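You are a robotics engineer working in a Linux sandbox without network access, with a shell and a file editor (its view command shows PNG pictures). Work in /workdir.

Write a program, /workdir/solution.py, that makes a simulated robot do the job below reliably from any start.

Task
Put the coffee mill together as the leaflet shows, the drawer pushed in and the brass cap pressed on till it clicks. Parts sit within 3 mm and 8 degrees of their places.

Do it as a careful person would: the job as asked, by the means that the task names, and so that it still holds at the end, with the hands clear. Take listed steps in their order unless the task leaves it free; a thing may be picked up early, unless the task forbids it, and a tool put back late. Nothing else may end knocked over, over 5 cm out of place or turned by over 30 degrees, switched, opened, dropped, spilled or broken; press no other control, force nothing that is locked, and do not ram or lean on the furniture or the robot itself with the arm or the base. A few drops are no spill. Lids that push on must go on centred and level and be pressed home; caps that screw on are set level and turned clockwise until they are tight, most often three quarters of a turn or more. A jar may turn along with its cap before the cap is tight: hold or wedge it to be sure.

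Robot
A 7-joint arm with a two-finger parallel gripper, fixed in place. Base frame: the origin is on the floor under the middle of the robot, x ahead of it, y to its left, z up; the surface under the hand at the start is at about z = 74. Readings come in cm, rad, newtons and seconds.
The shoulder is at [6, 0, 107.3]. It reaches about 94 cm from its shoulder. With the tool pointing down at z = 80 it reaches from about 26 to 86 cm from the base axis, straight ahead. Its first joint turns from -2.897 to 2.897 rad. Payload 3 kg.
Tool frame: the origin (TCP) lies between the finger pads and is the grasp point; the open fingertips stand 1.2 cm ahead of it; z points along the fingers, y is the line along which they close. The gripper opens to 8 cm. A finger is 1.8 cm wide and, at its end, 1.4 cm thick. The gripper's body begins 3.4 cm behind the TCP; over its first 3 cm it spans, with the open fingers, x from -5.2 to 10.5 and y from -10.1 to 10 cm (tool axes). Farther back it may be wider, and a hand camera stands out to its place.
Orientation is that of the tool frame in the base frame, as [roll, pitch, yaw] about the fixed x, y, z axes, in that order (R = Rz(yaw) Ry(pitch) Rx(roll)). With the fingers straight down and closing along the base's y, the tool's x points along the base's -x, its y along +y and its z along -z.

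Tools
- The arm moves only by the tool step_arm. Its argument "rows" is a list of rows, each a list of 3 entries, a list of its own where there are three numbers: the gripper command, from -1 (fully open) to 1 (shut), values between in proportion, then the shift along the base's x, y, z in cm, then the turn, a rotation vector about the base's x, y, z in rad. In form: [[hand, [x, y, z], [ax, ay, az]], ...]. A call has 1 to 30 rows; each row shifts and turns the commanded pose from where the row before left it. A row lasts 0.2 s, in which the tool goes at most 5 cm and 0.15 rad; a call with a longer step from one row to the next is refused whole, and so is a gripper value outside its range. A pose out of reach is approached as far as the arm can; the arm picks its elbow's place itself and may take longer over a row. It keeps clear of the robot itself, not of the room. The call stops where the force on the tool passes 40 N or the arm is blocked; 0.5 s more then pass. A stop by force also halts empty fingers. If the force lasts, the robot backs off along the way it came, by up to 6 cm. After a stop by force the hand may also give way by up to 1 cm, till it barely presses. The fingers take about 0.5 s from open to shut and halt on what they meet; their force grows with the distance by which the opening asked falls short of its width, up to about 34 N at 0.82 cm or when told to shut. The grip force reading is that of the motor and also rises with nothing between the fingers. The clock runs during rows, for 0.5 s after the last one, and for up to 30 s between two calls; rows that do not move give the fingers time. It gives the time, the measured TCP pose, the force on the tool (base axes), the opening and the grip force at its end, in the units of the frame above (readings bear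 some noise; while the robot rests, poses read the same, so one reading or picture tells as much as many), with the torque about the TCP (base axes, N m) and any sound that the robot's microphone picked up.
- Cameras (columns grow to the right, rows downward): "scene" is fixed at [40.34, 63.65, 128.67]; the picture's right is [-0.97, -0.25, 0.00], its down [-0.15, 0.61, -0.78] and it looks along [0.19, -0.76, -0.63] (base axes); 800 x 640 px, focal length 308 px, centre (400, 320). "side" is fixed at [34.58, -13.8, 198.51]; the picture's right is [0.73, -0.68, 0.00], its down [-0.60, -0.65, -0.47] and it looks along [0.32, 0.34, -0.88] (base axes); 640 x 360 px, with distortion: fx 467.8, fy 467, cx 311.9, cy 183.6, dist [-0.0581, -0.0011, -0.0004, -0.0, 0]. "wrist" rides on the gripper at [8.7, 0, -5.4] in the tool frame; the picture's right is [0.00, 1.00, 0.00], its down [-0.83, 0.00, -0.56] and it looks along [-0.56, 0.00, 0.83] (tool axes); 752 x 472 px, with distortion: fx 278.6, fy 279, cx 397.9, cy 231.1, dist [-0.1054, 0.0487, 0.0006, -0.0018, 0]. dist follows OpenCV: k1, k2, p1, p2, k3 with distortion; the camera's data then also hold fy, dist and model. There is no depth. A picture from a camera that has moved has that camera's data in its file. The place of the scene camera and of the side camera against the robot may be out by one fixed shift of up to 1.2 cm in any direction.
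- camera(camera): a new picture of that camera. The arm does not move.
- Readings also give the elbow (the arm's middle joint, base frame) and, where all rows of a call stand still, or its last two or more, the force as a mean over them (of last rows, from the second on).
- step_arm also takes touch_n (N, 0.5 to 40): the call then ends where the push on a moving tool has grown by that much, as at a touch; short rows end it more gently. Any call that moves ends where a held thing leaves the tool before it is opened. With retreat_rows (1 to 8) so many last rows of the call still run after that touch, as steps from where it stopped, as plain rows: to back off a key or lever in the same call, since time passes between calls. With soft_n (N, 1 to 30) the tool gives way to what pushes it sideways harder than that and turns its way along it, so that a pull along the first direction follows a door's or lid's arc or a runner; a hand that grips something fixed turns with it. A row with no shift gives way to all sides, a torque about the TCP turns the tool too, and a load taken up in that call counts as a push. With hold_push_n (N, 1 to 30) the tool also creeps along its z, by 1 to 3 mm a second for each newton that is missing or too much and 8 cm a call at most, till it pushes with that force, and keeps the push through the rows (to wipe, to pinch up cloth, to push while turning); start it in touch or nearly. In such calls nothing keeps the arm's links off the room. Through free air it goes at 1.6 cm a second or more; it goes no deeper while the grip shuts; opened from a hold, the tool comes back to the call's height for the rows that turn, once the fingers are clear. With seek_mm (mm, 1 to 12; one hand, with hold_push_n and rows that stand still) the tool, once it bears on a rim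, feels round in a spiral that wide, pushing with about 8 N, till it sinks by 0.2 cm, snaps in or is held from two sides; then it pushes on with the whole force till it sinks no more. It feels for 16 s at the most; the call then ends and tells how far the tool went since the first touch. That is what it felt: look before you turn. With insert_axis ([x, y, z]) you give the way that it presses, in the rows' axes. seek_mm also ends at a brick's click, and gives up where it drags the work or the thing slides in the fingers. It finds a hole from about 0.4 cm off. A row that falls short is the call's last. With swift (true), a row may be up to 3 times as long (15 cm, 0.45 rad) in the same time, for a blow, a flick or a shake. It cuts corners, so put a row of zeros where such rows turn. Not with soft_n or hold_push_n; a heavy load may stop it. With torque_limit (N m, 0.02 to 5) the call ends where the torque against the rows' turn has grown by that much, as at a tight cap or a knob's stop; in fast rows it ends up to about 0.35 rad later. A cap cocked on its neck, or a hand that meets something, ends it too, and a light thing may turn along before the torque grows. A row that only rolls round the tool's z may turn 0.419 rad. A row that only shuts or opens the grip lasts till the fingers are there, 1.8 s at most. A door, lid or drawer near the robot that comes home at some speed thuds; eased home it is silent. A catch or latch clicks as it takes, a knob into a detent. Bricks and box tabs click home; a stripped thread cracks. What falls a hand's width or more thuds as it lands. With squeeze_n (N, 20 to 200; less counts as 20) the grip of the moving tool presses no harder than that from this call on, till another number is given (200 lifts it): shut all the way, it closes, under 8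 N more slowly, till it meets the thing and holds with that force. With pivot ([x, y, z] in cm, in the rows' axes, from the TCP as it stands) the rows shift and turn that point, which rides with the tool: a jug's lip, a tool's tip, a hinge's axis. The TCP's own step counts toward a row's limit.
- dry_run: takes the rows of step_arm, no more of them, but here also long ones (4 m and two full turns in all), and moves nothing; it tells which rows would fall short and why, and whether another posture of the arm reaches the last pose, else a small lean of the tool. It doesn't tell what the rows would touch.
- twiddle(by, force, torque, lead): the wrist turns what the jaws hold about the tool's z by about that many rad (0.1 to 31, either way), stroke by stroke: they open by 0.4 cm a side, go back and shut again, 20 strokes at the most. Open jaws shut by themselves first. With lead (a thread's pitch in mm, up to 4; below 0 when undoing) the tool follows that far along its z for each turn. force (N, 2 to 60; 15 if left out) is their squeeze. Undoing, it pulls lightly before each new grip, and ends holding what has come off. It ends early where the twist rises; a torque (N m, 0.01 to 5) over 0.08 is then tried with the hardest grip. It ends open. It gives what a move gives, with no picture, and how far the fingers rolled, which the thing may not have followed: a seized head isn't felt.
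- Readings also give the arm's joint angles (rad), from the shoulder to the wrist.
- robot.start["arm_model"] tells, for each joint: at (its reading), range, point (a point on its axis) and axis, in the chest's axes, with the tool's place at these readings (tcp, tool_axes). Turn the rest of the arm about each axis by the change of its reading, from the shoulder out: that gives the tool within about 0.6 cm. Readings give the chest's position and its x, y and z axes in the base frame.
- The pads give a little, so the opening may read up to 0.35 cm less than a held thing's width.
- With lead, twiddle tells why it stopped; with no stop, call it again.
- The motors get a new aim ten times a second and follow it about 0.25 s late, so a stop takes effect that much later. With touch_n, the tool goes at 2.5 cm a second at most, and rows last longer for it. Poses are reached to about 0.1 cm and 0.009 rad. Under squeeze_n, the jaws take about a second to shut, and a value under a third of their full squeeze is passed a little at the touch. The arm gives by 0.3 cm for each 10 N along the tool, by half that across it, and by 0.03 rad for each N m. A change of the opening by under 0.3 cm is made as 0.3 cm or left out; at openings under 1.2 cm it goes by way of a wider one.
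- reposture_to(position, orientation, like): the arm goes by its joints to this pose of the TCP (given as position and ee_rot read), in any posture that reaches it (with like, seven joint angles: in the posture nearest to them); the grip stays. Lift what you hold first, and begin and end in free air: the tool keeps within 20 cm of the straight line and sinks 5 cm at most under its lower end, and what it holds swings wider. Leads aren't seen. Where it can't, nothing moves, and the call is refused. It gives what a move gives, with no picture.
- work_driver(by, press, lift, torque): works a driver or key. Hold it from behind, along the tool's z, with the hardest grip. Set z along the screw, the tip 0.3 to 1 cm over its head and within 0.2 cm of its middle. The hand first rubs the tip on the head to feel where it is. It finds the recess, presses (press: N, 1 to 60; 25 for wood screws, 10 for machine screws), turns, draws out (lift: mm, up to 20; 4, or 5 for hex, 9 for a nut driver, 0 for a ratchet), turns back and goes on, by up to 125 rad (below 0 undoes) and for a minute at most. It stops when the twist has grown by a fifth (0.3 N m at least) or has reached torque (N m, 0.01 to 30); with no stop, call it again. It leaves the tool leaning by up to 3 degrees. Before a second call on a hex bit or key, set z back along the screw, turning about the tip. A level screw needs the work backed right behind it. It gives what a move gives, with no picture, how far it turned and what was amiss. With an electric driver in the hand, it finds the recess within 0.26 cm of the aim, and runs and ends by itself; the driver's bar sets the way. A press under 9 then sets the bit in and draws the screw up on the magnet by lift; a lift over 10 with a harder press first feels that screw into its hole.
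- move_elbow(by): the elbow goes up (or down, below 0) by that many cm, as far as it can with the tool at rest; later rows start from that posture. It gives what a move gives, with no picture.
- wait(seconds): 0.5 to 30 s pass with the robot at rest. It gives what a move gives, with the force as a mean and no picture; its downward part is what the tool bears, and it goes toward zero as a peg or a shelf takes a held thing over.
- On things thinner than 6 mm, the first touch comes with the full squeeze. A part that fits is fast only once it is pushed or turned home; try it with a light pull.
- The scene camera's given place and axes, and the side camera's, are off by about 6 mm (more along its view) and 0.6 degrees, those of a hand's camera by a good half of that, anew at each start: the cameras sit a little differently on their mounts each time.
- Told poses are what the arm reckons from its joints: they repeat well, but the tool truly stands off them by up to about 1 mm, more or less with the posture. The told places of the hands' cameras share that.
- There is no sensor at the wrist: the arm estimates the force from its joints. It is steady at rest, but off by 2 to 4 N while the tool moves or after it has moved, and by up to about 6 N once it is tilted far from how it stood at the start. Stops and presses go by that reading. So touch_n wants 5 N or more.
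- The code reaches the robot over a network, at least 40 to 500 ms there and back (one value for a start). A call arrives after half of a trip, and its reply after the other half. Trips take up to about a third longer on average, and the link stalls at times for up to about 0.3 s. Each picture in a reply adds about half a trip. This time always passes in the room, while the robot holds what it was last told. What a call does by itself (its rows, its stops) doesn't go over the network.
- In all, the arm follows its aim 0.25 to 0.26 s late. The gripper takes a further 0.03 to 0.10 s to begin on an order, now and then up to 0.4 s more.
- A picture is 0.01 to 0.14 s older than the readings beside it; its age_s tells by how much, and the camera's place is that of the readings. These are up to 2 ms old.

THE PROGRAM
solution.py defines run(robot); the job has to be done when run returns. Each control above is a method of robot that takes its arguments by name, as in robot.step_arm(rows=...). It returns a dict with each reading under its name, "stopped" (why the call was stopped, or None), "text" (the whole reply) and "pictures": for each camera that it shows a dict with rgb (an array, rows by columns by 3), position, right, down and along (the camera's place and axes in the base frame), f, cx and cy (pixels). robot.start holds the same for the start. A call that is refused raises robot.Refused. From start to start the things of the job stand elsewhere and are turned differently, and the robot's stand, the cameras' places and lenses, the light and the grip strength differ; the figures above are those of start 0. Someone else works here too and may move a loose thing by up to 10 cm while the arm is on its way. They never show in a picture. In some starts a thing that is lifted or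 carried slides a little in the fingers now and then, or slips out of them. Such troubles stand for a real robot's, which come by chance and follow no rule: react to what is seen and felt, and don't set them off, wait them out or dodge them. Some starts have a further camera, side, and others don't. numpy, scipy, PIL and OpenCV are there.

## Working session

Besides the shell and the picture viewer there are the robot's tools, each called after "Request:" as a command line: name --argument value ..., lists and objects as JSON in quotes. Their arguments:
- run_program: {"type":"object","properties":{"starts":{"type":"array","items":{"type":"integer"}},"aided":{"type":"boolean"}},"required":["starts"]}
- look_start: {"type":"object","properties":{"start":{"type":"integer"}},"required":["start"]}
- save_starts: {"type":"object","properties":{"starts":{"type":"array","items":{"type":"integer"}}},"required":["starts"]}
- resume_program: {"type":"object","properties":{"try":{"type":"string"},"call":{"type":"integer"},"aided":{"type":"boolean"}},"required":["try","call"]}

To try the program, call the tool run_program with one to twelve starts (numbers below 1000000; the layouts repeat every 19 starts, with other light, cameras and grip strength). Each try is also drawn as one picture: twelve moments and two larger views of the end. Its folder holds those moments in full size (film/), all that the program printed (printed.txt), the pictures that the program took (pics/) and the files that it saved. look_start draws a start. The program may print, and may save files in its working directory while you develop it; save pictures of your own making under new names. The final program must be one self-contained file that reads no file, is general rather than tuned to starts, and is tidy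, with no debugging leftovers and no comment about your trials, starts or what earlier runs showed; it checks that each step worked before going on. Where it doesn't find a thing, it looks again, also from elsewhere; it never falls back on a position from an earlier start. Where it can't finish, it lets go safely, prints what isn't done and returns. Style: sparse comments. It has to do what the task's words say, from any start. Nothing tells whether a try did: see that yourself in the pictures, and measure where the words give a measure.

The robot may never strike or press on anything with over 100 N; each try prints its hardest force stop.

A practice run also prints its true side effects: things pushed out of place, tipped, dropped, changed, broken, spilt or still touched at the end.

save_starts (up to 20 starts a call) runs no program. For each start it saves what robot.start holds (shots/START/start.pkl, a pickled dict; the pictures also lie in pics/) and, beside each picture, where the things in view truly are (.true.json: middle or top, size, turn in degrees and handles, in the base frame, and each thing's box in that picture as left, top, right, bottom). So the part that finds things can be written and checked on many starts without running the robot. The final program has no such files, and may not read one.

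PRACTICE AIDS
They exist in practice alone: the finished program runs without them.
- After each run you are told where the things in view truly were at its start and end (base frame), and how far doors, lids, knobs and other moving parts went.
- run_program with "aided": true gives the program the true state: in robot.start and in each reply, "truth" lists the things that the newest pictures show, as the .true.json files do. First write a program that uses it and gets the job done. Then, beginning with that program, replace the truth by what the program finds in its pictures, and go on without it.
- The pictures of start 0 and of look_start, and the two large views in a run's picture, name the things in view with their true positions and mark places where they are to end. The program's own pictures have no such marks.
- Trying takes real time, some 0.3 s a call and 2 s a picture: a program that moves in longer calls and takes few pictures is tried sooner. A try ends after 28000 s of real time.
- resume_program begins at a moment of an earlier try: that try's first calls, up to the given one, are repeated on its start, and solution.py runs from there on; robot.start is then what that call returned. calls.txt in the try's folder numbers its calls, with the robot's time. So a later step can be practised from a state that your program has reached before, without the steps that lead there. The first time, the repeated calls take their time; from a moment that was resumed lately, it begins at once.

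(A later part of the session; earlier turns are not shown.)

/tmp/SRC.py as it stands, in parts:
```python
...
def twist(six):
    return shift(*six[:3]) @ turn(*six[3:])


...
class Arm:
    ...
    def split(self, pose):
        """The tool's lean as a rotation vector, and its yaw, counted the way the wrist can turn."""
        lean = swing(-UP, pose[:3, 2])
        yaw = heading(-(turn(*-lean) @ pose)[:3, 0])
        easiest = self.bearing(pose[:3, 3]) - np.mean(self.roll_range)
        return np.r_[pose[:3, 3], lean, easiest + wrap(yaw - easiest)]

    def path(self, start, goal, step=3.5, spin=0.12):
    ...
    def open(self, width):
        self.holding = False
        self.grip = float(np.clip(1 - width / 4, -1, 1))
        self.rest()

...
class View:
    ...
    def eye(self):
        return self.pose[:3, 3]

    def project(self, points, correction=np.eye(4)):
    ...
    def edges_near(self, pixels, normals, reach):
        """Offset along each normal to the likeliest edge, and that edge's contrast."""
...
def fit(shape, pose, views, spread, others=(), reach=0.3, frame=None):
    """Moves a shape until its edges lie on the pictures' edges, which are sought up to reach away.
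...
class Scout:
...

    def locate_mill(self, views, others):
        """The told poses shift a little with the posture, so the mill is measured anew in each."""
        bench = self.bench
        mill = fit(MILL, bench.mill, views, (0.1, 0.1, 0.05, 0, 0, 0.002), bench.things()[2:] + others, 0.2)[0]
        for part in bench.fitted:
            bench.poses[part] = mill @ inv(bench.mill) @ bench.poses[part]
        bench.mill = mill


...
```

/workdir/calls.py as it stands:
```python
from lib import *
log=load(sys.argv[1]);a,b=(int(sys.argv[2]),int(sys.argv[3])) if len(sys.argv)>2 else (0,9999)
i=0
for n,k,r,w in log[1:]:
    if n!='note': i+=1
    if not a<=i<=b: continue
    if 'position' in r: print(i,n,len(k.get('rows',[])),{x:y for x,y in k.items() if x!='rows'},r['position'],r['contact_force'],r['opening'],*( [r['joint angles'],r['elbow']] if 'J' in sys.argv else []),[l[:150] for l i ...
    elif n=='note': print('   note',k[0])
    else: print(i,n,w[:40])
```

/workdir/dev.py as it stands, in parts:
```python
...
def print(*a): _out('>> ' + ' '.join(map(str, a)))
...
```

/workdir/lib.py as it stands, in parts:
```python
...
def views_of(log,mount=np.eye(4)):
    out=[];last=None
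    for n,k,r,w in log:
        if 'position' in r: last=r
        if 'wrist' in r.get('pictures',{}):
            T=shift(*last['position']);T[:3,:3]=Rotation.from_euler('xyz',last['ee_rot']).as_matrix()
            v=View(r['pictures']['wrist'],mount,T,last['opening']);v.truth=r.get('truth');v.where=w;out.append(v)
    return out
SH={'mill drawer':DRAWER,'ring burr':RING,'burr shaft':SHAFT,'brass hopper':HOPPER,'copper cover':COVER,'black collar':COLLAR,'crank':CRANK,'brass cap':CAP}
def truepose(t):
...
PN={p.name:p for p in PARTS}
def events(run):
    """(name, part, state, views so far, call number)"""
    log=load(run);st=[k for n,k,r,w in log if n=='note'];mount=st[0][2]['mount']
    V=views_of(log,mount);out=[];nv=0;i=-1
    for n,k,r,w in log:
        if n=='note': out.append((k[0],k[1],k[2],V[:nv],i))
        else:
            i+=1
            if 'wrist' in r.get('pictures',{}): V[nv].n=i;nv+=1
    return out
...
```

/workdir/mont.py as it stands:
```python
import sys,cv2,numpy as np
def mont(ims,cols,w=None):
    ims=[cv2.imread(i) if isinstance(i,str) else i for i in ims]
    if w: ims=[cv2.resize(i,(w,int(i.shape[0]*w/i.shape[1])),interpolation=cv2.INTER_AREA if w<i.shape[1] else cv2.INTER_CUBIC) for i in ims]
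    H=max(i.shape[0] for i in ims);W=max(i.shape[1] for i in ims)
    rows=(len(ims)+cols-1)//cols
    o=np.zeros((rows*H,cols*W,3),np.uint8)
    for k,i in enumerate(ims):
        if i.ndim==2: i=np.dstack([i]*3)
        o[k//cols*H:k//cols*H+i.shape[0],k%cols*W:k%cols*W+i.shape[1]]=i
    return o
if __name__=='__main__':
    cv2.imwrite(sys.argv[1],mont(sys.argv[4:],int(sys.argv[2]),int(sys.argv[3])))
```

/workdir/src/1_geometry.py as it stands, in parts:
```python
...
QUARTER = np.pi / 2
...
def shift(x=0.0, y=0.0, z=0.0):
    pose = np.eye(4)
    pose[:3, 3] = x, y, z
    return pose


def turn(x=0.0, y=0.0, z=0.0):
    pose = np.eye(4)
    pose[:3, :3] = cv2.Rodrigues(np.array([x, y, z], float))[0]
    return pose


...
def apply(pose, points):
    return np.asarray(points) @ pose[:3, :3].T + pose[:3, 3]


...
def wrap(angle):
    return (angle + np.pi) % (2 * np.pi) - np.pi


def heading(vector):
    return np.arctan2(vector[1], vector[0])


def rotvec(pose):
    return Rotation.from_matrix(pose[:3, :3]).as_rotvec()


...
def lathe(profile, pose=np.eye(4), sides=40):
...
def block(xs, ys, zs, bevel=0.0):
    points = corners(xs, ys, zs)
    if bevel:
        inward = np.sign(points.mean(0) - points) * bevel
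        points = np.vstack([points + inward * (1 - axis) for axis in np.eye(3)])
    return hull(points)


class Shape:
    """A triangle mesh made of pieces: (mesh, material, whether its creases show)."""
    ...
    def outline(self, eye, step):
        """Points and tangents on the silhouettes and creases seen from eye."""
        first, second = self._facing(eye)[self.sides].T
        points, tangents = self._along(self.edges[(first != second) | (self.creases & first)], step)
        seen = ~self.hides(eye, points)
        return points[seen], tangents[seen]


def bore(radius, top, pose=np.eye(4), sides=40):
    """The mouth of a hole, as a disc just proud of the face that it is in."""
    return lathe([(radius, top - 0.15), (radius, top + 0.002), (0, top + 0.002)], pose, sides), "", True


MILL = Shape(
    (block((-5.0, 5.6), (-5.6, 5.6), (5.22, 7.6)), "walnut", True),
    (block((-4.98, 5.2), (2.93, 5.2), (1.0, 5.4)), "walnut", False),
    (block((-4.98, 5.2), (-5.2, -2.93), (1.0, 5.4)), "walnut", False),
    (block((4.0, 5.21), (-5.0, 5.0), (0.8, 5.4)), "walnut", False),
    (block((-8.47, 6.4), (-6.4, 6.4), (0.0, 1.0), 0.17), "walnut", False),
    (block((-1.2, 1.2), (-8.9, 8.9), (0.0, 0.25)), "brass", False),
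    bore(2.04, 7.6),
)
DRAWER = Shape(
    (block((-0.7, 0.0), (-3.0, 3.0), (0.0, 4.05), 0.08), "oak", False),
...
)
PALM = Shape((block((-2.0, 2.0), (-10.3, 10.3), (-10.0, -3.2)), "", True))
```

View /workdir/v/a.png

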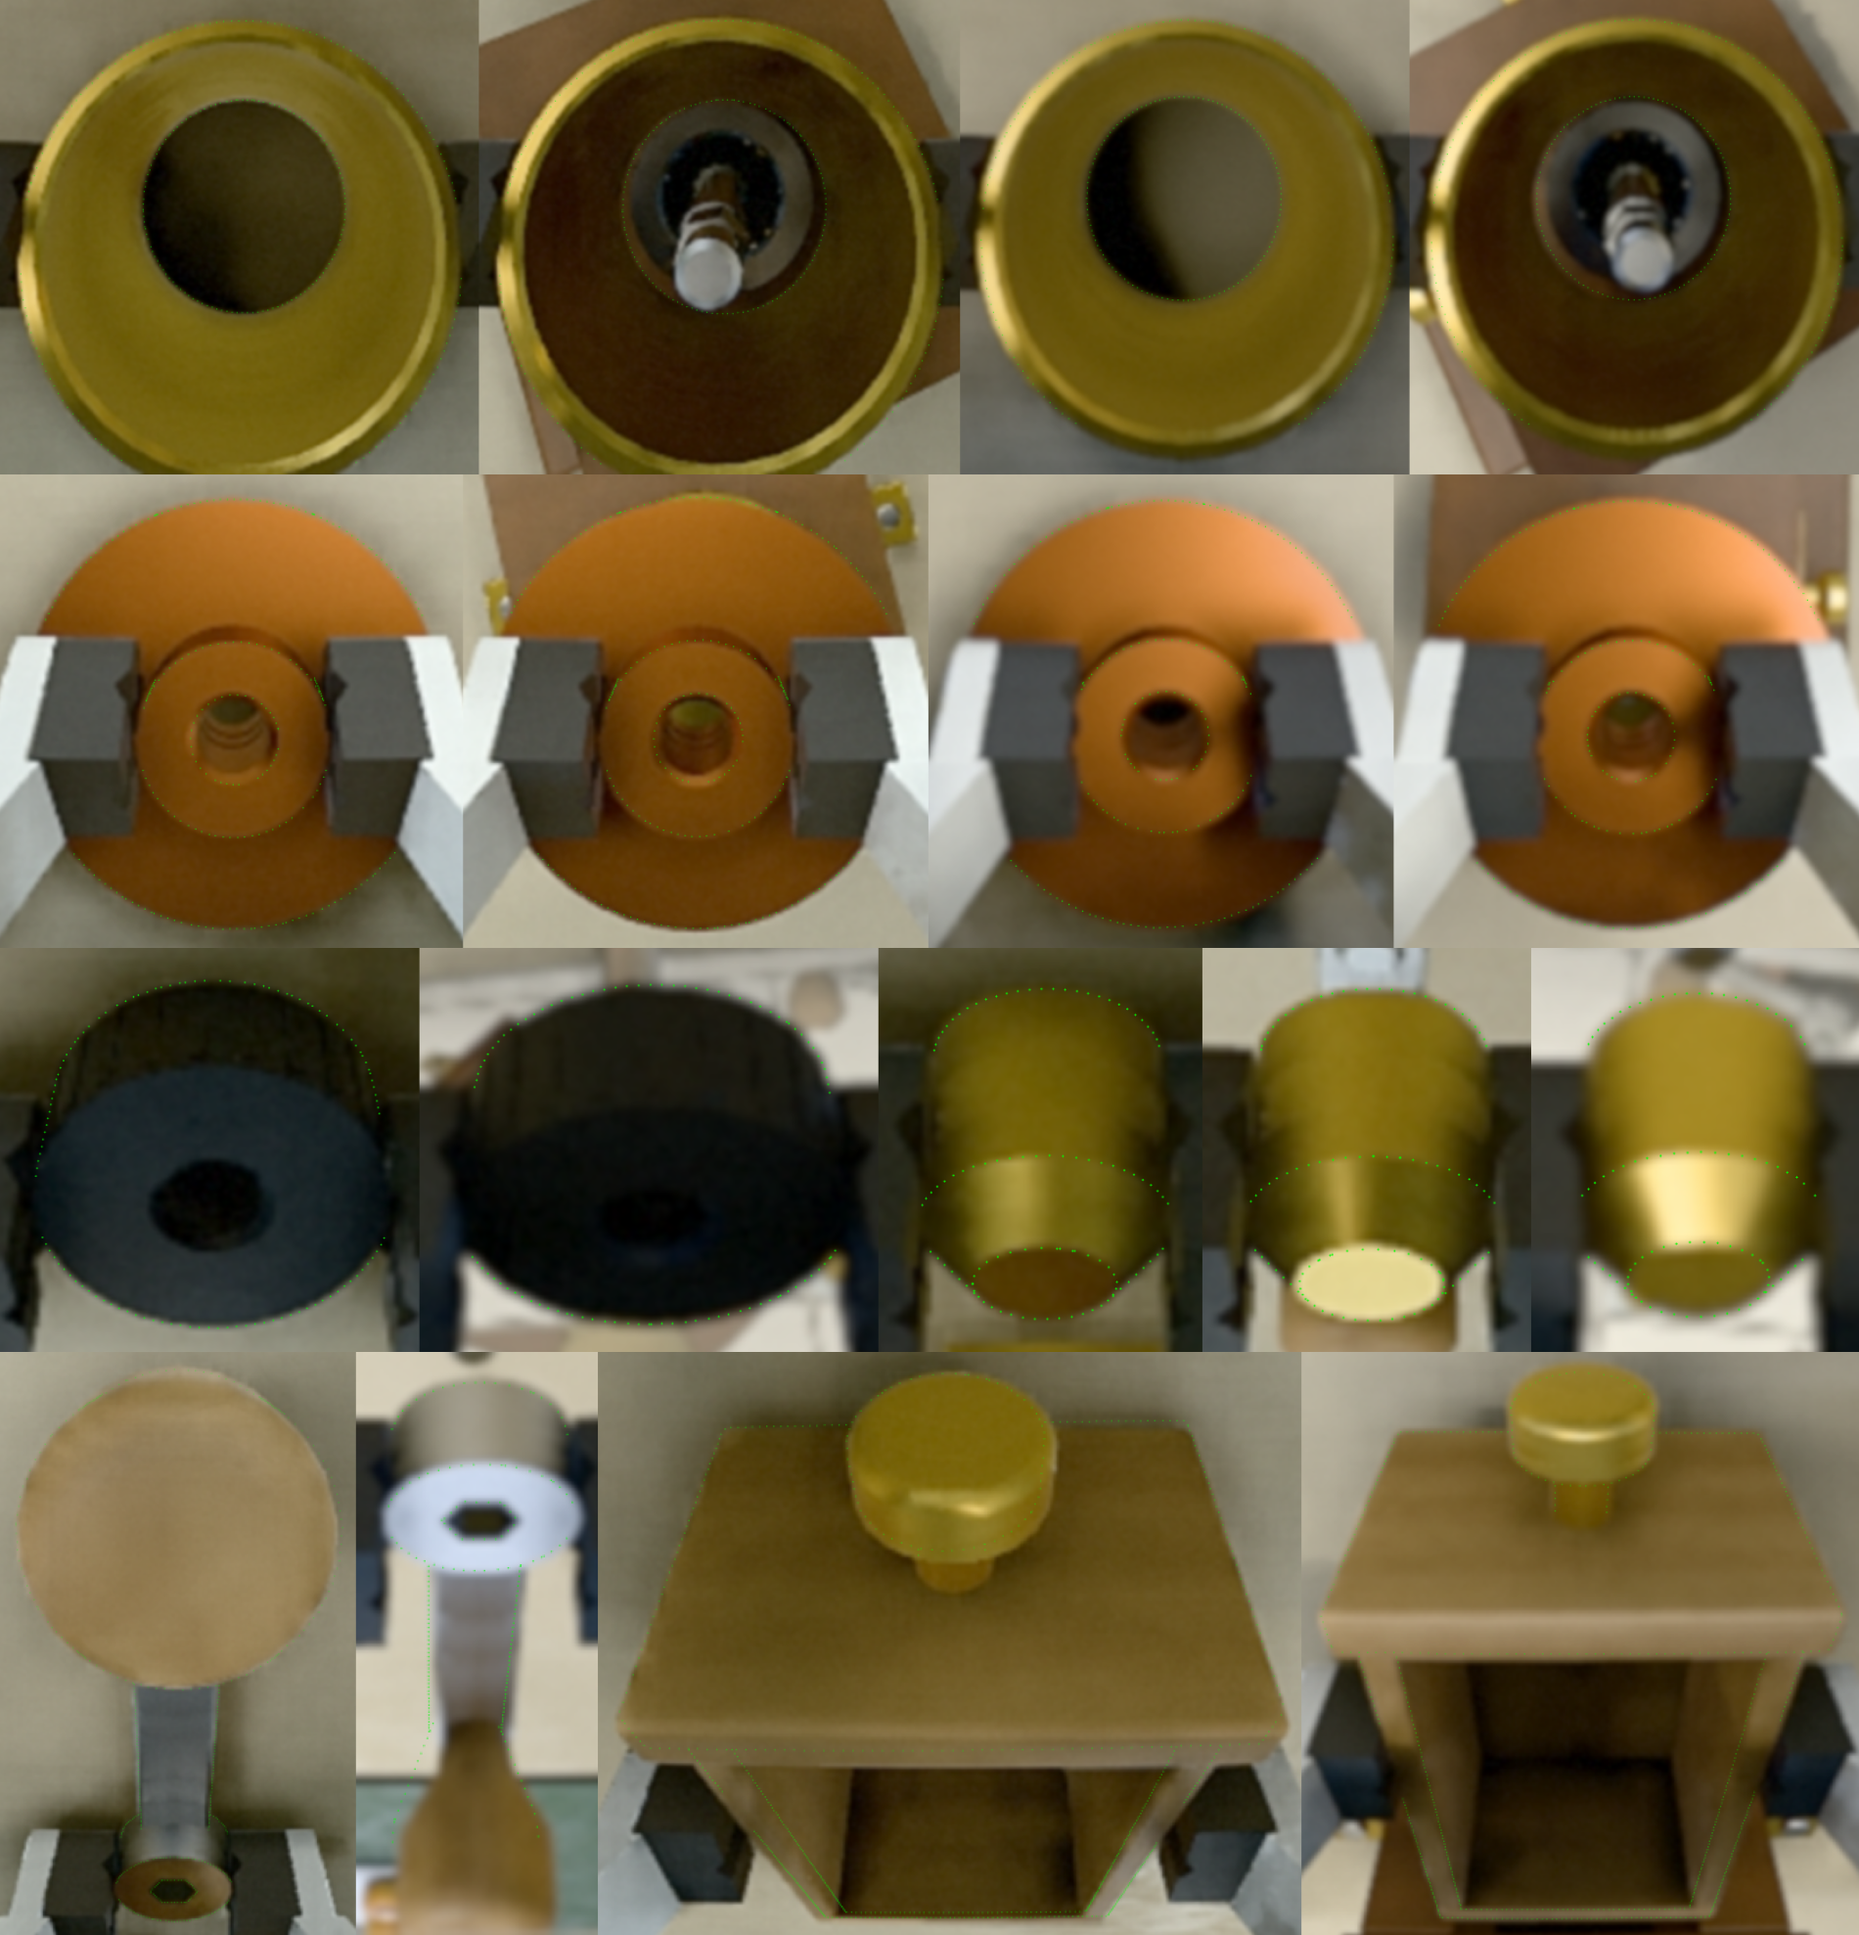

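```bash
cd /workdir && cat > refine.py <<'E'
from lib import *
from scipy.spatial import cKDTree
def ringS(p): return Shape((lathe([(0,0),(p['rb'],0),(p['r'],p['zb']),(p['r'],p['zc']),(p['rt'],2.6),(0,2.6)]),"iron",False),bore(p['bore'],2.6))
def shaftS(p): return Shape((lathe([(0,0),(p['r0'],0),(p['r0'],p['z0']),(p['r1'],p['z1']),(0,p['z1'])],sides=24),"steel",False),
   (lathe([(p['r2'],2),(p['r2'],p['z2']),(0,p['z2'])],sides=24),"steel",False),(lathe([(p['r3'],9),(p['r3'],p['z3']),(p['r4'],p['z4']),(0,p['z4'])],sides=24),"steel",False))
def hopperS(p): return Shape((lathe([(p['ri'],0),(p['r0'],0),(p['r0'],p['z1']),(p['r2'],p['z2']),(p['r3'],4.6),(p['r4'],4.6),(p['ri'],1.9),(p['ri'],0)]),"brass",False),(lathe([(p['r4']+.05,4.598),(p['r4']-.002,4.598),(p['r4']-.03,4.5)]),"",True))
def coverS(p): return Shape((lathe([(0,0),(p['r0'],0),(p['r0'],p['z0']),(p['r1'],p['z0']),(p['r1'],p['z1']),(0,p['z1'])]),"copper",False),(lathe([(p['r2'],.8),(p['r2'],p['z2']),(0,p['z2'])]),"copper",True),bore(p['bore'],p['z2']))
def collarS(p): return Shape((lathe([(0,0),(p['r0'],0),(p['r1'],p['z']),(0,p['z'])]),"black",True),bore(p['bore'],p['z']))
def capS(p): return Shape((lathe([(0,0),(p['r0'],0),(p['r1'],p['z1']),(p['r2'],p['z2']),(0,p['z2'])],sides=32),"brass",True))
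def crankS(p): return Shape((lathe([(0,0),(p['r'],0),(p['r'],p['h']),(0,p['h'])],sides=32),"steel",True),(block((.5,p['L']),(-p['w'],p['w']),(p['za'],p['zb'])),"steel",False),
   (lathe([(p['k0'],.3),(p['k1'],p['z1']),(p['k2'],p['z2']),(p['k3'],p['z3']),(0,p['z3'])],shift(p['x']),32),"beech",False),bore(p['hex'],p['h'],turn(z=QUARTER),6))
def drawerS(p): return Shape((block((p['x0'],0),(-p['w0'],p['w0']),(p['z0'],p['h0']),.08),"oak",False),(block((-.3,p['L']),(-p['w'],p['w']),(0,p['h'])),"oak",True),(block((-.3,p['Li']),(-p['wi'],p['wi']),(3.5,p['h']+.002)),"oak",True),
   (lathe([(.35,.5),(.35,p['k0']),(p['kr'],p['k0']),(p['kr'],p['k1']-.1),(p['kr']-.1,p['k1']),(0,p['k1'])],shift(z=p['kz'])@turn(y=-QUARTER),24),"brass",False))
M={'ring burr':(ringS,dict(rb=1.92,r=2.0,zb=.08,zc=2.52,rt=1.92,bore=1.42)),
 'burr shaft':(shaftS,dict(r0=1.22,z0=.3,r1=.6,z1=2.4,r2=.39,z2=9.8,r3=.28,z3=10.87,r4=.2,z4=11.)),
 'hopper':(hopperS,dict(ri=2.07,r0=2.48,z1=1.85,r2=2.8,z2=2.8,r3=2.97,r4=2.72)),
 'cover':(coverS,dict(r0=2.4,z0=.6,r1=2.95,z1=1.,r2=1.2,z2=2.1,bore=.55)),
 'collar':(collarS,dict(r0=1.55,r1=1.55,z=1.2,bore=.53)),
 'cap':(capS,dict(r0=.9,r1=.9,z1=1.39,r2=.49,z2=1.81)),
 'crank':(crankS,dict(r=1.,h=1.02,L=7.5,w=.57,za=.1,zb=.37,k0=.49,k1=1.04,z1=1.7,k2=1.08,z2=2.7,k3=.88,z3=3.02,x=6.8,hex=.405)),
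 'drawer':(drawerS,dict(x0=-.7,w0=3.,z0=0.05,h0=4.1,L=8.74,w=2.79,h=3.79,Li=8.27,wi=2.31,k0=1.76,kr=.87,k1=2.4,kz=2.15))}
runs=sys.argv[1].split(',');runs=[os.path.basename(d) for r in runs for d in sorted(glob.glob(f'runs/{r}*'))]
EV=[events(r) for r in runs]
for name in sys.argv[2:]:
    mk,P=M[name];part=PN[name];P0=dict(P);groups=[]
    for ev in EV:
        for i,e in enumerate(ev):
            if e[0]=='pick' and e[1]==name and name not in e[2]['poses']:
                V=e[3][-3:];T3=V[2].tool@e[2]['held'];F=shift(*T3[:3,3])@turn(z=heading(V[2].tool[:,1])-QUARTER)
                oth=[(MILL,e[2]['mill'])]+[(PN[n].shape,T) for n,T in e[2]['poses'].items()]
                T0=fit(part.shape,shift(*T3[:3,3])@turn(z=heading(T3[:,0])),V[:2],(.2,.2,.1,0,0,.05*(not part.round)),oth)[0]
                f=[x for x in ev[i+1:i+3] if x[0]=='follow']
                groups.append(dict(V=V+[x[3][-1] for x in f],T0=T0,F=F,x=np.array([0,0,0,0,(inv(F)@T3-inv(F)@T0)[1,3],wrap(heading(T3[:,0])-heading(T0[:,0])),0.]),oth=oth))
    def pose(g,k,x):
        T=g['F']@shift(x[0],x[1]+x[4]*(k>1),x[2]+x[6]*(k>2))@turn(z=x[3]+x[5]*(k>1))@inv(g['F'])@g['T0']
        return g['V'][3].told@inv(g['V'][2].told)@T if k==3 else T
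    keys=list(P);K=len(keys)
    for span in (4,3,2,2):
        sh=mk(P);alt=[mk({**P,k:P[k]+.02}) for k in keys]
        N=K+7*len(groups);A=np.zeros((N,N));b=np.zeros(N);ag=[[] for _ in range(4)]
        for gi,g in enumerate(groups):
            for k,v in enumerate(g['V']):
                T=pose(g,k,g['x']);pts,nor=v.outline(sh,T,g['oth'] if k<3 else []);px=v.project(apply(T,pts));off,con=v.edges_near(px,nor,span)
                J=np.zeros((len(pts),N));eye=apply(inv(T),v.eye)
                for j,s2 in enumerate(alt):
                    q,tg=s2.outline(eye,.06);d,ii=cKDTree(q).query(pts);dv=q[ii]-pts;dv-=tg[ii]*(dv*tg[ii]).sum(1)[:,None];dv[norm(dv,axis=1)>.03]=0
                    J[:,j]=((v.project(apply(T,pts+dv))-px)*nor).sum(1)/.02
                for j in range(7): J[:,K+7*gi+j]=((v.project(apply(pose(g,k,g['x']+np.eye(7)[j]*1e-3),pts))-px)*nor).sum(1)/1e-3
                w=np.clip((con-2)/10,0,1)/(1+(off/span/.35)**2);A+=(J.T*w)@J;b+=(J.T*w)@off;ag[k].append(((abs(off)<1)&(con>3)).mean())
        cur=np.r_[[P[k]-P0[k] for k in keys],np.concatenate([g['x'] for g in groups])]
        yw=1e-4 if part.round else .1
        pr=1/np.r_[[.03]*K,[.2,.2,.05,yw,.2,yw,.01]*len(groups)]**2
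        d=np.linalg.solve(A+np.diag(pr),b-pr*cur)
        for j,k in enumerate(keys): P[k]+=d[j]
        for gi,g in enumerate(groups): g['x']=g['x']+d[K+7*gi:K+7*gi+7]
    print(name,{k:round(float(x),3) for k,x in P.items()},np.round([np.mean(a) for a in ag],2))
    print('  dx',np.round([(inv(g['F'])@pose(g,2,g['x']))[0,3] for g in groups],2),'dy',np.round([(inv(g['F'])@pose(g,2,g['x']))[1,3] for g in groups],2),'z',np.round([pose(g,2,g['x'])[2,3]-74 for g in groups],2),'sag',np.round([g['x'][6] for g in groups],2),flush=True)
E
sed -i 's/PALM = Shape((block((-2.0, 2.0), (-10.3, 10.3), (-10.0, -3.2))/PALM = Shape((block((-1.2, 1.2), (-10.3, 10.3), (-10.0, -3.4))/' src/1_geometry.py
export OMP_NUM_THREADS=1; (python refine.py 018 "ring burr" "burr shaft" hopper cover > /tmp/a.txt & python refine.py 018 collar cap crank drawer > /tmp/b.txt; wait); cat /tmp/a.txt /tmp/b.txt
```

```text
ring burr {'rb': 1.987, 'r': 1.98, 'zb': -0.007, 'zc': 2.581, 'rt': 1.99, 'bore': 1.416} [0.91 0.89 0.81 0.77]
  dx [-0.05 -0.01 -0.14 -0.04  0.01 -0.07  0.1   0.07] dy [ 0.    0.01 -0.01  0.03  0.04 -0.03  0.01  0.06] z [0.13 0.1  0.1  0.1  0.08 0.12 0.06 0.09] sag [ 0.   -0.    0.    0.01 -0.01  0.01  0.   -0.01]
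burr shaft {'r0': 1.224, 'z0': 0.341, 'r1': 0.554, 'z1': 2.385, 'r2': 0.406, 'z2': 9.808, 'r3': 0.298, 'z3': 10.839, 'r4': 0.191, 'z4': 10.974} [0.79 0.78 0.67 0.73]
  dx [ 0.04 -0.01 -0.07  0.01 -0.02  0.01 -0.02] dy [-0.01 -0.   -0.03 -0.02  0.07  0.    0.03] z [ 0.1   0.18 -0.    0.01  0.09  0.1   0.14] sag [ 0.    0.01  0.   -0.    0.    0.    0.01]
hopper {'ri': 2.064, 'r0': 2.468, 'z1': 1.836, 'r2': 2.786, 'z2': 2.786, 'r3': 2.958, 'r4': 2.751} [0.85 0.83 0.82 0.72]
  dx [ 0.01 -0.02 -0.01 -0.01 -0.01 -0.02] dy [ 0.   -0.01 -0.02  0.02 -0.02  0.03] z [-0.34  0.11  0.09  0.08  0.08  0.1 ] sag [-0.01  0.01  0.    0.    0.   -0.02]
cover {'r0': 2.399, 'z0': 0.542, 'r1': 2.965, 'z1': 0.976, 'r2': 1.209, 'z2': 2.084, 'bore': 0.562} [0.88 0.88 0.93 0.93]
  dx [0.01 0.08 0.01 0.   0.02 0.02 0.02] dy [ 0.02 -0.    0.01  0.02  0.01 -0.03  0.05] z [0.08 0.04 0.07 0.11 0.04 0.06 0.05] sag [ 0.   -0.   -0.   -0.   -0.   -0.01 -0.02]
collar {'r0': 1.6, 'r1': 1.601, 'z': 1.175, 'bore': 0.56} [0.8  0.71 0.59 0.65]
  dx [-0.04 -0.07 -0.12 -0.01  0.04 -0.2 ] dy [ 0.01 -0.03 -0.02  0.05 -0.01  0.04] z [0.11 0.14 0.11 0.06 0.13 0.16] sag [-0.    0.    0.01 -0.   -0.01  0.01]
cap {'r0': 0.891, 'r1': 0.9, 'z1': 1.41, 'r2': 0.501, 'z2': 1.828} [0.92 0.93 0.92 0.92]
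  dx [-0.05 -0.05  0.02 -0.   -0.01 -0.01] dy [ 0.01 -0.01  0.01 -0.01  0.03 -0.  ] z [0.03 0.05 0.05 0.04 0.04 0.06] sag [ 0.    0.   -0.01 -0.   -0.   -0.  ]
crank {'r': 1.002, 'h': 1.027, 'L': 7.508, 'w': 0.57, 'za': 0.165, 'zb': 0.379, 'k0': 0.395, 'k1': 1.067, 'z1': 1.716, 'k2': 1.091, 'z2': 2.68, 'k3': 0.907, 'z3': 2.954, 'x': 6.799, 'hex': 0.413} [0.78 0.81 0.72 0.77]
  dx [ 0.19 -0.   -0.1  -0.23  0.05  0.05  0.01] dy [-0.17 -0.   -0.02 -0.01  0.02 -0.01  0.04] z [0.06 0.1  0.12 0.11 0.1  0.09 0.18] sag [-0.    0.   -0.    0.01 -0.01 -0.   -0.  ]
drawer {'x0': -0.73, 'w0': 2.967, 'z0': 0.024, 'h0': 4.125, 'L': 8.616, 'w': 2.771, 'h': 3.788, 'Li': 8.161, 'wi': 2.318, 'k0': 1.83, 'kr': 0.897, 'k1': 2.504, 'kz': 2.222} [0.94 0.9  0.8  0.84]
  dx [-0.03 -0.03 -0.07 -0.11 -0.02 -0.12] dy [ 0.03 -0.02 -0.02  0.03  0.02  0.05] z [0.02 0.07 0.11 0.07 0.07 0.09] sag [ 0.01  0.    0.01 -0.01  0.01 -0.01]
```

```bash
cd /workdir && cat > refmill.py <<'E'
from lib import *
from scipy.spatial import cKDTree
def mk(p): return Shape(
    (block((p['x0'],p['x1']),(-p['y'],p['y']),(p['z0'],p['z1']),p['bev']),"walnut",False),
    (block((p['x0']+.02,p['bx']),(p['oy'],p['by']),(1.,5.4)),"walnut",False),
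    (block((p['x0']+.02,p['bx']),(-p['by'],-p['oy']),(1.,5.4)),"walnut",False),
    (block((4.,p['bx']+.01),(-5.,5.),(.8,5.4)),"walnut",False),
    (block((p['px0'],p['px1']),(-p['py'],p['py']),(p['pz0'],p['pz']),.17),"walnut",False),
    (block((-p['lx'],p['lx']),(-p['ly'],p['ly']),(0.,p['lz'])),"brass",False),
    bore(p['r'],p['z1'])) if p['bev']>.05 else None
P=dict(x0=-5.,x1=5.6,y=5.6,z0=5.22,z1=7.6,bx=5.2,by=5.2,oy=2.93,px0=-8.47,px1=6.4,py=6.4,pz0=0.,pz=1.,lx=1.2,ly=8.9,lz=.25,r=2.04)
def mk(p): return Shape(
    (block((p['x0'],p['x1']),(-p['y'],p['y']),(p['z0'],p['z1'])),"walnut",True),
    (block((p['x0']+.02,p['bx']),(p['oy'],p['by']),(1.,5.4)),"walnut",False),
    (block((p['x0']+.02,p['bx']),(-p['by'],-p['oy']),(1.,5.4)),"walnut",False),
    (block((4.,p['bx']+.01),(-5.,5.),(.8,5.4)),"walnut",False),
    (block((p['px0'],p['px1']),(-p['py'],p['py']),(p['pz0'],p['pz']),.17),"walnut",False),
    (block((-p['lx'],p['lx']),(-p['ly'],p['ly']),(0.,p['lz'])),"brass",False),
    bore(p['r'],p['z1']))
P0=dict(P);keys=list(P);K=len(keys)
runs=[os.path.basename(d) for d in sorted(glob.glob('runs/018*'))];G=[]
for r in runs:
    ev=events(r);st=ev[0][2];obs=[(v,[]) for v in ev[0][3][1:8]]
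    for i,e in enumerate(ev):
        if e[0]=='locate_mill':
            oth=[(PN[n].shape,T) for n,T in e[2]['poses'].items()]
            if ev[i-1][0]=='follow': obs.append((e[3][-1],oth+[(PN[ev[i-1][1]].shape,e[3][-1].tool@ev[i-1][2]['held'])]))
            else: obs.append((e[3][-1],oth))
    G.append(dict(obs=obs,M=st['mill'],x=np.zeros(10+3*len(obs))))
def proj(g,k,x,pts): return g['obs'][k][0].project(apply(shift(*x[6:9]+x[10+3*k:13+3*k])@g['M']@turn(z=x[9]),pts),twist(x[:6]))
ofs=np.cumsum([K]+[len(g['x']) for g in G]);N=ofs[-1]
for span in (3,2,2):
    sh=mk(P);alt=[mk({**P,k:P[k]+.02}) for k in keys];A=np.zeros((N,N));b=np.zeros(N);ag=[]
    for gi,g in enumerate(G):
        for k,(v,oth) in enumerate(g['obs']):
            pts,nor=v.outline(sh,g['M'],oth);px=proj(g,k,g['x'],pts);off,con=v.edges_near(px,nor,span);eye=apply(inv(g['M']),v.eye)
            cols=list(range(10))+[10+3*k+j for j in range(3)];J=np.zeros((len(pts),K+13))
            for j,s2 in enumerate(alt):
                q,tg=s2.outline(eye,.1);d,ii=cKDTree(q).query(pts);dv=q[ii]-pts;dv-=tg[ii]*(dv*tg[ii]).sum(1)[:,None];dv[norm(dv,axis=1)>.03]=0
                J[:,j]=((proj(g,k,g['x'],pts+dv)-px)*nor).sum(1)/.02
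            for j,c in enumerate(cols): J[:,K+j]=((proj(g,k,g['x']+np.eye(len(g['x']))[c]*1e-4,pts)-px)*nor).sum(1)/1e-4
            w=np.clip((con-2)/10,0,1)/(1+(off/span/.35)**2)*.3;ix=np.r_[:K,ofs[gi]+np.array(cols)];A[np.ix_(ix,ix)]+=(J.T*w)@J;b[ix]+=(J.T*w)@off;ag.append(((abs(off)<.5)&(con>3)).mean())
    cur=np.r_[[P[k]-P0[k] for k in keys],np.concatenate([g['x'] for g in G])]
    pr=1/np.concatenate([[.1]*K]+[[.3]*3+[.01]*3+[.3,.3,.03,.02]+[.03]*(len(g['x'])-10) for g in G])**2
    d=np.linalg.solve(A+np.diag(pr),b-pr*cur)
    for j,k in enumerate(keys): P[k]+=d[j]
    for gi,g in enumerate(G): g['x']+=d[ofs[gi]:ofs[gi+1]]
    print(np.mean(ag))
print({k:round(float(x),3) for k,x in P.items()})
for r,g in zip(runs,G): print(r,g['x'][:10],g['x'][10:].reshape(-1,3).std(0))
print(G[0]['x'][10:].reshape(-1,3).T.round(2))
E
python refmill.py
```

```text
0.5844452767928809
0.7226388518099232
0.7546069690009133
{'x0': -4.986, 'x1': 5.576, 'y': 5.581, 'z0': 5.225, 'z1': 7.586, 'bx': 5.155, 'by': 5.163, 'oy': 2.911, 'px0': -8.478, 'px1': 6.361, 'py': 6.366, 'pz0': 0.022, 'pz': 0.996, 'lx': 1.191, 'ly': 8.603, 'lz': 0.236, 'r': 2.039}
018_start12 [ 0.029  0.044  0.086  0.002 -0.002  0.001  0.017 -0.001 -0.002 -0.001] [0.012 0.012 0.012]
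018_start13 [ 0.006  0.048  0.069  0.002  0.    -0.002  0.015 -0.     0.021  0.001] [0.009 0.013 0.008]
018_start16 [-0.036  0.031  0.089  0.002  0.002 -0.003  0.004  0.007 -0.013  0.003] [0.012 0.014 0.011]
018_start5 [-0.023  0.019  0.065  0.001  0.002 -0.003  0.015  0.003 -0.005  0.003] [0.01  0.012 0.01 ]
018_start6 [-0.017  0.008  0.066  0.001  0.001 -0.002  0.01   0.008  0.004  0.002] [0.009 0.009 0.011]
018_start9 [-0.05   0.021  0.077  0.001  0.002 -0.003  0.005  0.002 -0.     0.003] [0.018 0.016 0.009]
[[-0.02 -0.01  0.    0.    0.   -0.   -0.01  0.01  0.01  0.    0.02  0.    0.    0.03  0.01 -0.01 -0.   -0.   -0.01 -0.01 -0.01 -0.   -0.02]
 [-0.01 -0.02 -0.02 -0.01 -0.01  0.03  0.01 -0.01 -0.01  0.01 -0.01 -0.02  0.01  0.   -0.02  0.01  0.01  0.01  0.01  0.    0.01  0.01 -0.  ]
 [-0.01 -0.    0.   -0.02 -0.    0.   -0.   -0.   -0.04  0.    0.   -0.   -0.    0.01  0.02  0.01  0.01  0.01 -0.    0.    0.01  0.   -0.01]]
```

```bash
cd /workdir && python - <<'E'
p='src/1_geometry.py'; s=open(p).read()
a=s.index('MILL = Shape('); b=s.index('DRAWER = Shape(')
s=s[:a]+'''MILL = Shape(
    (block((-4.98, 5.58), (-5.58, 5.58), (5.22, 7.58)), "walnut", True),
    (block((-4.96, 5.16), (2.91, 5.16), (1.0, 5.4)), "walnut", False),
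    (block((-4.96, 5.16), (-5.16, -2.91), (1.0, 5.4)), "walnut", False),
    (block((4.0, 5.17), (-5.0, 5.0), (0.8, 5.4)), "walnut", False),
    (block((-8.48, 6.36), (-6.36, 6.36), (0.02, 1.0), 0.17), "walnut", False),
    (block((-1.2, 1.2), (-8.6, 8.6), (0.0, 0.24)), "brass", False),
    bore(2.04, 7.58),
)
'''+s[b:]
open(p,'w').write(s)
s=open('lib.py').read()
s=s.replace("def events(run):","def events(run,recal=False):").replace("    V=views_of(log,mount);out=[]","""    if recal:
        Mx,c=fit(MILL,st[0][2]['mill'],views_of(log,mount)[2:11],(1,1,.02,0,0,.1,.4,.4,.4,.01,.01,.01),reach=.2);mount=mount@c;print(run,c[:3,3],rotvec(c),Mx[:3,3],np.degrees(heading(Mx[:,0])).round(2))
    V=views_of(log,mount);out=[]""")
open('lib.py','w').write(s)
E
sed -i 's/EV=\[events(r) for/EV=[events(r,True) for/' refine.py
export OMP_NUM_THREADS=1; (python refine.py 018 "ring burr" "burr shaft" hopper cover > /tmp/a.txt & python refine.py 018 collar cap crank drawer > /tmp/b.txt; wait); cat /tmp/a.txt; tail -8 /tmp/b.txt
```

```text
018_start12 [ 0.025 -0.009  0.055] [-0.    -0.001  0.   ] [56.464 10.994 73.999] -0.04
018_start13 [-0.001  0.011  0.075] [ 0.001  0.001 -0.003] [ 61.523 -18.993  73.997] -0.03
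018_start16 [-0.002  0.007  0.068] [ 0.001  0.    -0.002] [56.949 37.093 74.002] 44.88
018_start5 [0.021 0.016 0.064] [ 0.001 -0.001 -0.001] [61.518 -8.926 74.   ] 0.06
018_start6 [ 0.009 -0.004  0.062] [ 0.    -0.    -0.001] [ 56.468 -24.022  74.004] -0.1
018_start9 [-0.033  0.027  0.078] [ 0.002  0.002 -0.004] [56.956 37.124 74.006] 45.0
ring burr {'rb': 1.986, 'r': 1.98, 'zb': -0.016, 'zc': 2.573, 'rt': 1.989, 'bore': 1.415} [0.91 0.88 0.81 0.79]
  dx [-0.02  0.04 -0.1   0.    0.05 -0.03  0.16  0.12] dy [ 0.01  0.02 -0.    0.05  0.05 -0.02  0.    0.06] z [0.08 0.04 0.04 0.04 0.03 0.06 0.02 0.02] sag [ 0.   -0.    0.    0.01 -0.01  0.    0.   -0.01]
burr shaft {'r0': 1.222, 'z0': 0.346, 'r1': 0.553, 'z1': 2.383, 'r2': 0.404, 'z2': 9.799, 'r3': 0.297, 'z3': 10.835, 'r4': 0.176, 'z4': 10.978} [0.78 0.78 0.65 0.73]
  dx [ 0.03  0.01 -0.05 -0.04  0.01  0.03  0.01] dy [ 0.    0.01 -0.01 -0.01  0.08  0.01  0.03] z [ 0.11  0.14 -0.04  0.09  0.05  0.06  0.08] sag [ 0.    0.01  0.   -0.   -0.    0.    0.01]
hopper {'ri': 2.061, 'r0': 2.467, 'z1': 1.838, 'r2': 2.787, 'z2': 2.787, 'r3': 2.954, 'r4': 2.746} [0.85 0.83 0.82 0.72]
  dx [-0.01 -0.03 -0.04 -0.03 -0.04 -0.04] dy [ 0.01  0.   -0.01  0.03 -0.01  0.04] z [-0.36  0.04  0.04  0.02  0.03  0.03] sag [-0.01  0.01  0.    0.    0.   -0.02]
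cover {'r0': 2.394, 'z0': 0.551, 'r1': 2.961, 'z1': 0.978, 'r2': 1.207, 'z2': 2.089, 'bore': 0.56} [0.88 0.88 0.93 0.93]
  dx [-0.01  0.11 -0.   -0.01  0.01  0.    0.02] dy [ 0.03  0.01  0.02  0.03  0.03 -0.02  0.06] z [ 0.04 -0.02  0.    0.05 -0.02  0.01 -0.03] sag [-0.   -0.   -0.   -0.   -0.   -0.01 -0.02]
collar {'r0': 1.6, 'r1': 1.6, 'z': 1.171, 'bore': 0.559} [0.8  0.71 0.58 0.66]
  dx [-0.02 -0.04 -0.08  0.02  0.05 -0.16] dy [ 0.02 -0.02 -0.01  0.07 -0.    0.04] z [0.07 0.09 0.05 0.02 0.08 0.11] sag [-0.    0.    0.   -0.   -0.01  0.01]
cap {'r0': 0.891, 'r1': 0.899, 'z1': 1.408, 'r2': 0.5, 'z2': 1.826} [0.91 0.94 0.91 0.91]
  dx [-0.03 -0.02  0.05  0.03  0.01  0.02] dy [ 0.03  0.01  0.02 -0.01  0.05  0.01] z [-0.01 -0.    0.   -0.01 -0.01  0.01] sag [ 0.    0.   -0.01 -0.   -0.   -0.  ]
crank {'r': 1.001, 'h': 1.026, 'L': 7.513, 'w': 0.571, 'za': 0.151, 'zb': 0.385, 'k0': 0.39, 'k1': 1.067, 'z1': 1.732, 'k2': 1.09, 'z2': 2.674, 'k3': 0.907, 'z3': 2.954, 'x': 6.789, 'hex': 0.412} [0.78 0.82 0.7  0.76]
  dx [ 0.21 -0.01 -0.05 -0.19  0.08  0.07  0.06] dy [-0.14  0.   -0.01 -0.01  0.04 -0.    0.04] z [-0.01  0.06  0.07  0.05  0.05  0.04  0.12] sag [-0.    0.   -0.    0.01 -0.01 -0.   -0.  ]
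drawer {'x0': -0.732, 'w0': 2.965, 'z0': 0.028, 'h0': 4.126, 'L': 8.602, 'w': 2.77, 'h': 3.789, 'Li': 8.145, 'wi': 2.317, 'k0': 1.829, 'kr': 0.897, 'k1': 2.504, 'kz': 2.222} [0.94 0.91 0.81 0.84]
  dx [ 0.    0.03 -0.03 -0.1   0.02 -0.09] dy [ 0.04 -0.02 -0.02  0.05  0.03  0.07] z [-0.02  0.02  0.05  0.01  0.03  0.02] sag [ 0.01 -0.    0.01 -0.01  0.01 -0.  ]
```

```bash
cd /workdir && grep "insert\|pick(c\|follow(c" runs/018_start9/trace.txt | tail -4 | cut -c1-150; python calls.py 018_start9 212 235 | cut -c1-110;  grep "insert\|pick(c\|follow(c" runs/018_start13/trace.txt | tail -3 | cut -c1-150; python calls.py 018_start13 243 262 | cut -c1-110
```

```text
#189-194 insert([56.80 37.05 89.10|-180.0 0.1 -164.2] (-0.00 -0.00 -1.00) 3.70 0.30) -> -0.02
#199-211 pick(crank [75.97 0.54 75.36|-180.0 0.0 157.6]) -> True held [-0.03 -0.00 1.50|-180.0 -0.1 0.5]
#215-215 follow(crank V) -> None held [-0.03 -0.00 1.50|-180.0 -0.1 0.5]
#215-267 insert([56.94 37.10 90.37|180.0 -0.1 -44.8] (-0.00 -0.00 -1.00) 2.50 1.20) -> 1.23
212 step_arm 14 {} [65.63, 20.35, 78.53] [-1.2, 1.2, -1.4] 1.91 [] move<travel<go<carry<stack<handle<assemb
213 step_arm 13 {} [56.95, 37.13, 93.86] [0.6, 1.5, -0.2] 1.91 [] move<travel<go<carry<stack<handle<assemb
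214 step_arm 2 {} [56.96, 37.12, 93.88] [0.5, 1.5, -0.4] 1.91 ['mean force: [0.45, 1.5, -0.35]'] rest<aim<stac
215 camera picture<aim<stack<handle<assemble
   note follow
   note locate_mill
216 step_arm 2 {} [56.9, 37.01, 92.85] [-0.2, 1.5, 0.9] 1.91 [] move<settle<insert<g<stack<handle<assemb
217 step_arm 1 {} [56.94, 37.08, 92.81] [0.9, 2.7, 0.3] 1.91 [] move<settle<insert<g<stack<handle<assemb
218 step_arm 1 {} [56.96, 37.1, 92.89] [0.9, 2.3, 0.7] 1.91 [] move<settle<insert<g<stack<handle<assemb
219 step_arm 24 {'touch_n': 6.0} [57.02, 37.12, 91.65] [0.5, 1.7, 1.9] 1.91 ["stopped in row 14: the force on 
220 step_arm 1 {} [56.91, 37.05, 91.86] [0.7, 2.8, 1.1] 1.91 [] move<settle<insert<g<stack<handle<assemb
221 step_arm 1 {} [57.02, 37.02, 91.94] [0.2, 1.4, 0.1] 1.91 [] move<settle<insert<g<stack<handle<assemb
222 step_arm 1 {} [57.05, 37.02, 91.92] [0.8, 2.3, 1.0] 1.91 [] move<settle<insert<g<stack<handle<assemb
223 step_arm 16 {'touch_n': 6.0} [57.05, 37.02, 91.62] [1.2, 0.9, 2.5] 1.91 ["stopped in row 7: the force on t
224 step_arm 1 {} [56.84, 37.06, 91.83] [0.3, 0.0, -0.2] 1.91 [] move<settle<insert<g<stack<handle<assemb
225 step_arm 1 {} [56.88, 37.02, 91.88] [0.7, 0.6, -0.2] 1.91 [] move<settle<insert<g<stack<handle<assemb
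226 step_arm 1 {} [56.89, 37.04, 91.88] [0.6, 1.1, -0.8] 1.91 [] move<settle<insert<g<stack<handle<assemb
227 step_arm 15 {'touch_n': 6.0} [56.95, 37.0, 91.62] [0.3, 1.9, 1.3] 1.91 ["stopped in row 6: the force on th
228 step_arm 1 {} [56.81, 37.19, 91.83] [0.8, 2.7, 0.5] 1.91 [] move<settle<insert<g<stack<handle<assemb
229 step_arm 1 {} [56.83, 37.21, 91.91] [0.2, 1.8, 0.6] 1.91 [] move<settle<insert<g<stack<handle<assemb
230 step_arm 1 {} [56.88, 37.11, 91.91] [0.0, 1.7, 1.8] 1.91 [] move<settle<insert<g<stack<handle<assemb
231 step_arm 15 {'touch_n': 6.0} [56.99, 37.12, 91.65] [-0.3, 0.6, 2.2] 1.91 ["stopped in row 7: the force on 
232 step_arm 1 {} [56.95, 37.14, 91.88] [0.0, 2.0, 0.8] 1.91 [] move<settle<insert<g<stack<handle<assemb
233 step_arm 1 {} [56.96, 37.16, 91.88] [0.6, 2.1, 1.2] 1.91 [] move<settle<insert<g<stack<handle<assemb
234 step_arm 1 {} [57.04, 37.2, 91.86] [0.1, 1.9, 1.4] 1.91 [] move<settle<insert<g<stack<handle<assemb
235 step_arm 15 {'touch_n': 6.0} [57.09, 37.17, 91.65] [0.6, 1.2, 2.0] 1.91 ["stopped in row 6: the force on t
#225-237 pick(cap [41.09 -48.65 75.48|180.0 0.0 90.0]) -> True held [-0.01 0.00 1.50|-179.9 0.0 85.8]
#241-241 follow(cap V) -> None held [-0.01 0.00 1.50|-179.9 0.0 85.8]
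#241-276 insert([61.52 -18.98 91.64|-180.0 0.1 85.7] (-0.00 -0.00 -1.00) 1.25 0.30) -> 0.11
243 step_arm 1 {} [61.56, -18.92, 92.84] [-0.4, -4.4, -0.4] 1.69 [] move<settle<insert<g<stack<handle<assemb
244 step_arm 1 {} [61.46, -18.99, 92.88] [-2.2, -3.0, -0.6] 1.69 [] move<settle<insert<g<stack<handle<assemb
245 step_arm 13 {'touch_n': 6.0} [61.52, -19.02, 92.63] [-1.3, -2.1, 0.5] 1.69 ["stopped in row 6: the force o
246 step_arm 1 {} [61.46, -18.89, 92.84] [-1.2, -3.4, -2.5] 1.69 [] move<settle<insert<g<stack<handle<assemb
247 step_arm 1 {} [61.58, -18.87, 92.92] [-1.5, -2.9, -2.9] 1.69 [] move<settle<insert<g<stack<handle<assemb
248 step_arm 1 {} [61.52, -18.95, 92.89] [-0.2, -2.5, -1.2] 1.69 [] move<settle<insert<g<stack<handle<assemb
249 step_arm 13 {'touch_n': 6.0} [61.54, -18.91, 92.68] [0.8, -1.8, 1.6] 1.69 ["stopped in row 6: the force on
250 step_arm 1 {} [61.56, -18.91, 92.84] [0.4, -1.7, 0.3] 1.69 [] move<settle<insert<g<stack<handle<assemb
251 step_arm 1 {} [61.63, -19.06, 92.92] [0.4, -1.2, 0.7] 1.69 [] move<settle<insert<g<stack<handle<assemb
252 step_arm 1 {} [61.66, -18.98, 93.0] [0.1, -1.0, 0.2] 1.69 [] move<settle<insert<g<stack<handle<assemb
253 step_arm 14 {'touch_n': 6.0} [61.62, -18.95, 92.65] [-1.0, -1.6, 0.6] 1.69 ["stopped in row 7: the force o
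254 step_arm 1 {} [61.47, -19.06, 92.88] [-1.5, -2.2, -1.7] 1.69 [] move<settle<insert<g<stack<handle<assemb
255 step_arm 1 {} [61.48, -19.05, 92.87] [-1.3, -2.1, -1.8] 1.69 [] move<settle<insert<g<stack<handle<assemb
256 step_arm 1 {} [61.59, -19.11, 92.96] [-0.7, -2.0, -1.3] 1.69 [] move<settle<insert<g<stack<handle<assemb
257 step_arm 14 {'touch_n': 6.0} [61.53, -19.07, 92.63] [-1.3, -3.0, 0.8] 1.69 ["stopped in row 6: the force o
258 step_arm 1 {} [61.43, -19.03, 92.83] [-0.9, -3.2, -0.7] 1.69 [] move<settle<insert<g<stack<handle<assemb
259 step_arm 1 {} [61.46, -18.94, 92.85] [-0.8, -2.2, 0.2] 1.69 [] move<settle<insert<g<stack<handle<assemb
260 step_arm 1 {} [61.45, -18.99, 92.99] [-2.5, -3.1, -2.2] 1.69 [] move<settle<insert<g<stack<handle<assemb
261 step_arm 14 {'touch_n': 6.0} [61.42, -18.93, 92.64] [-1.2, -1.0, -1.4] 1.69 ["stopped in row 7: the force 
262 step_arm 1 {} [61.47, -18.84, 92.85] [-0.8, -2.2, -2.0] 1.69 [] move<settle<insert<g<stack<handle<assemb
```

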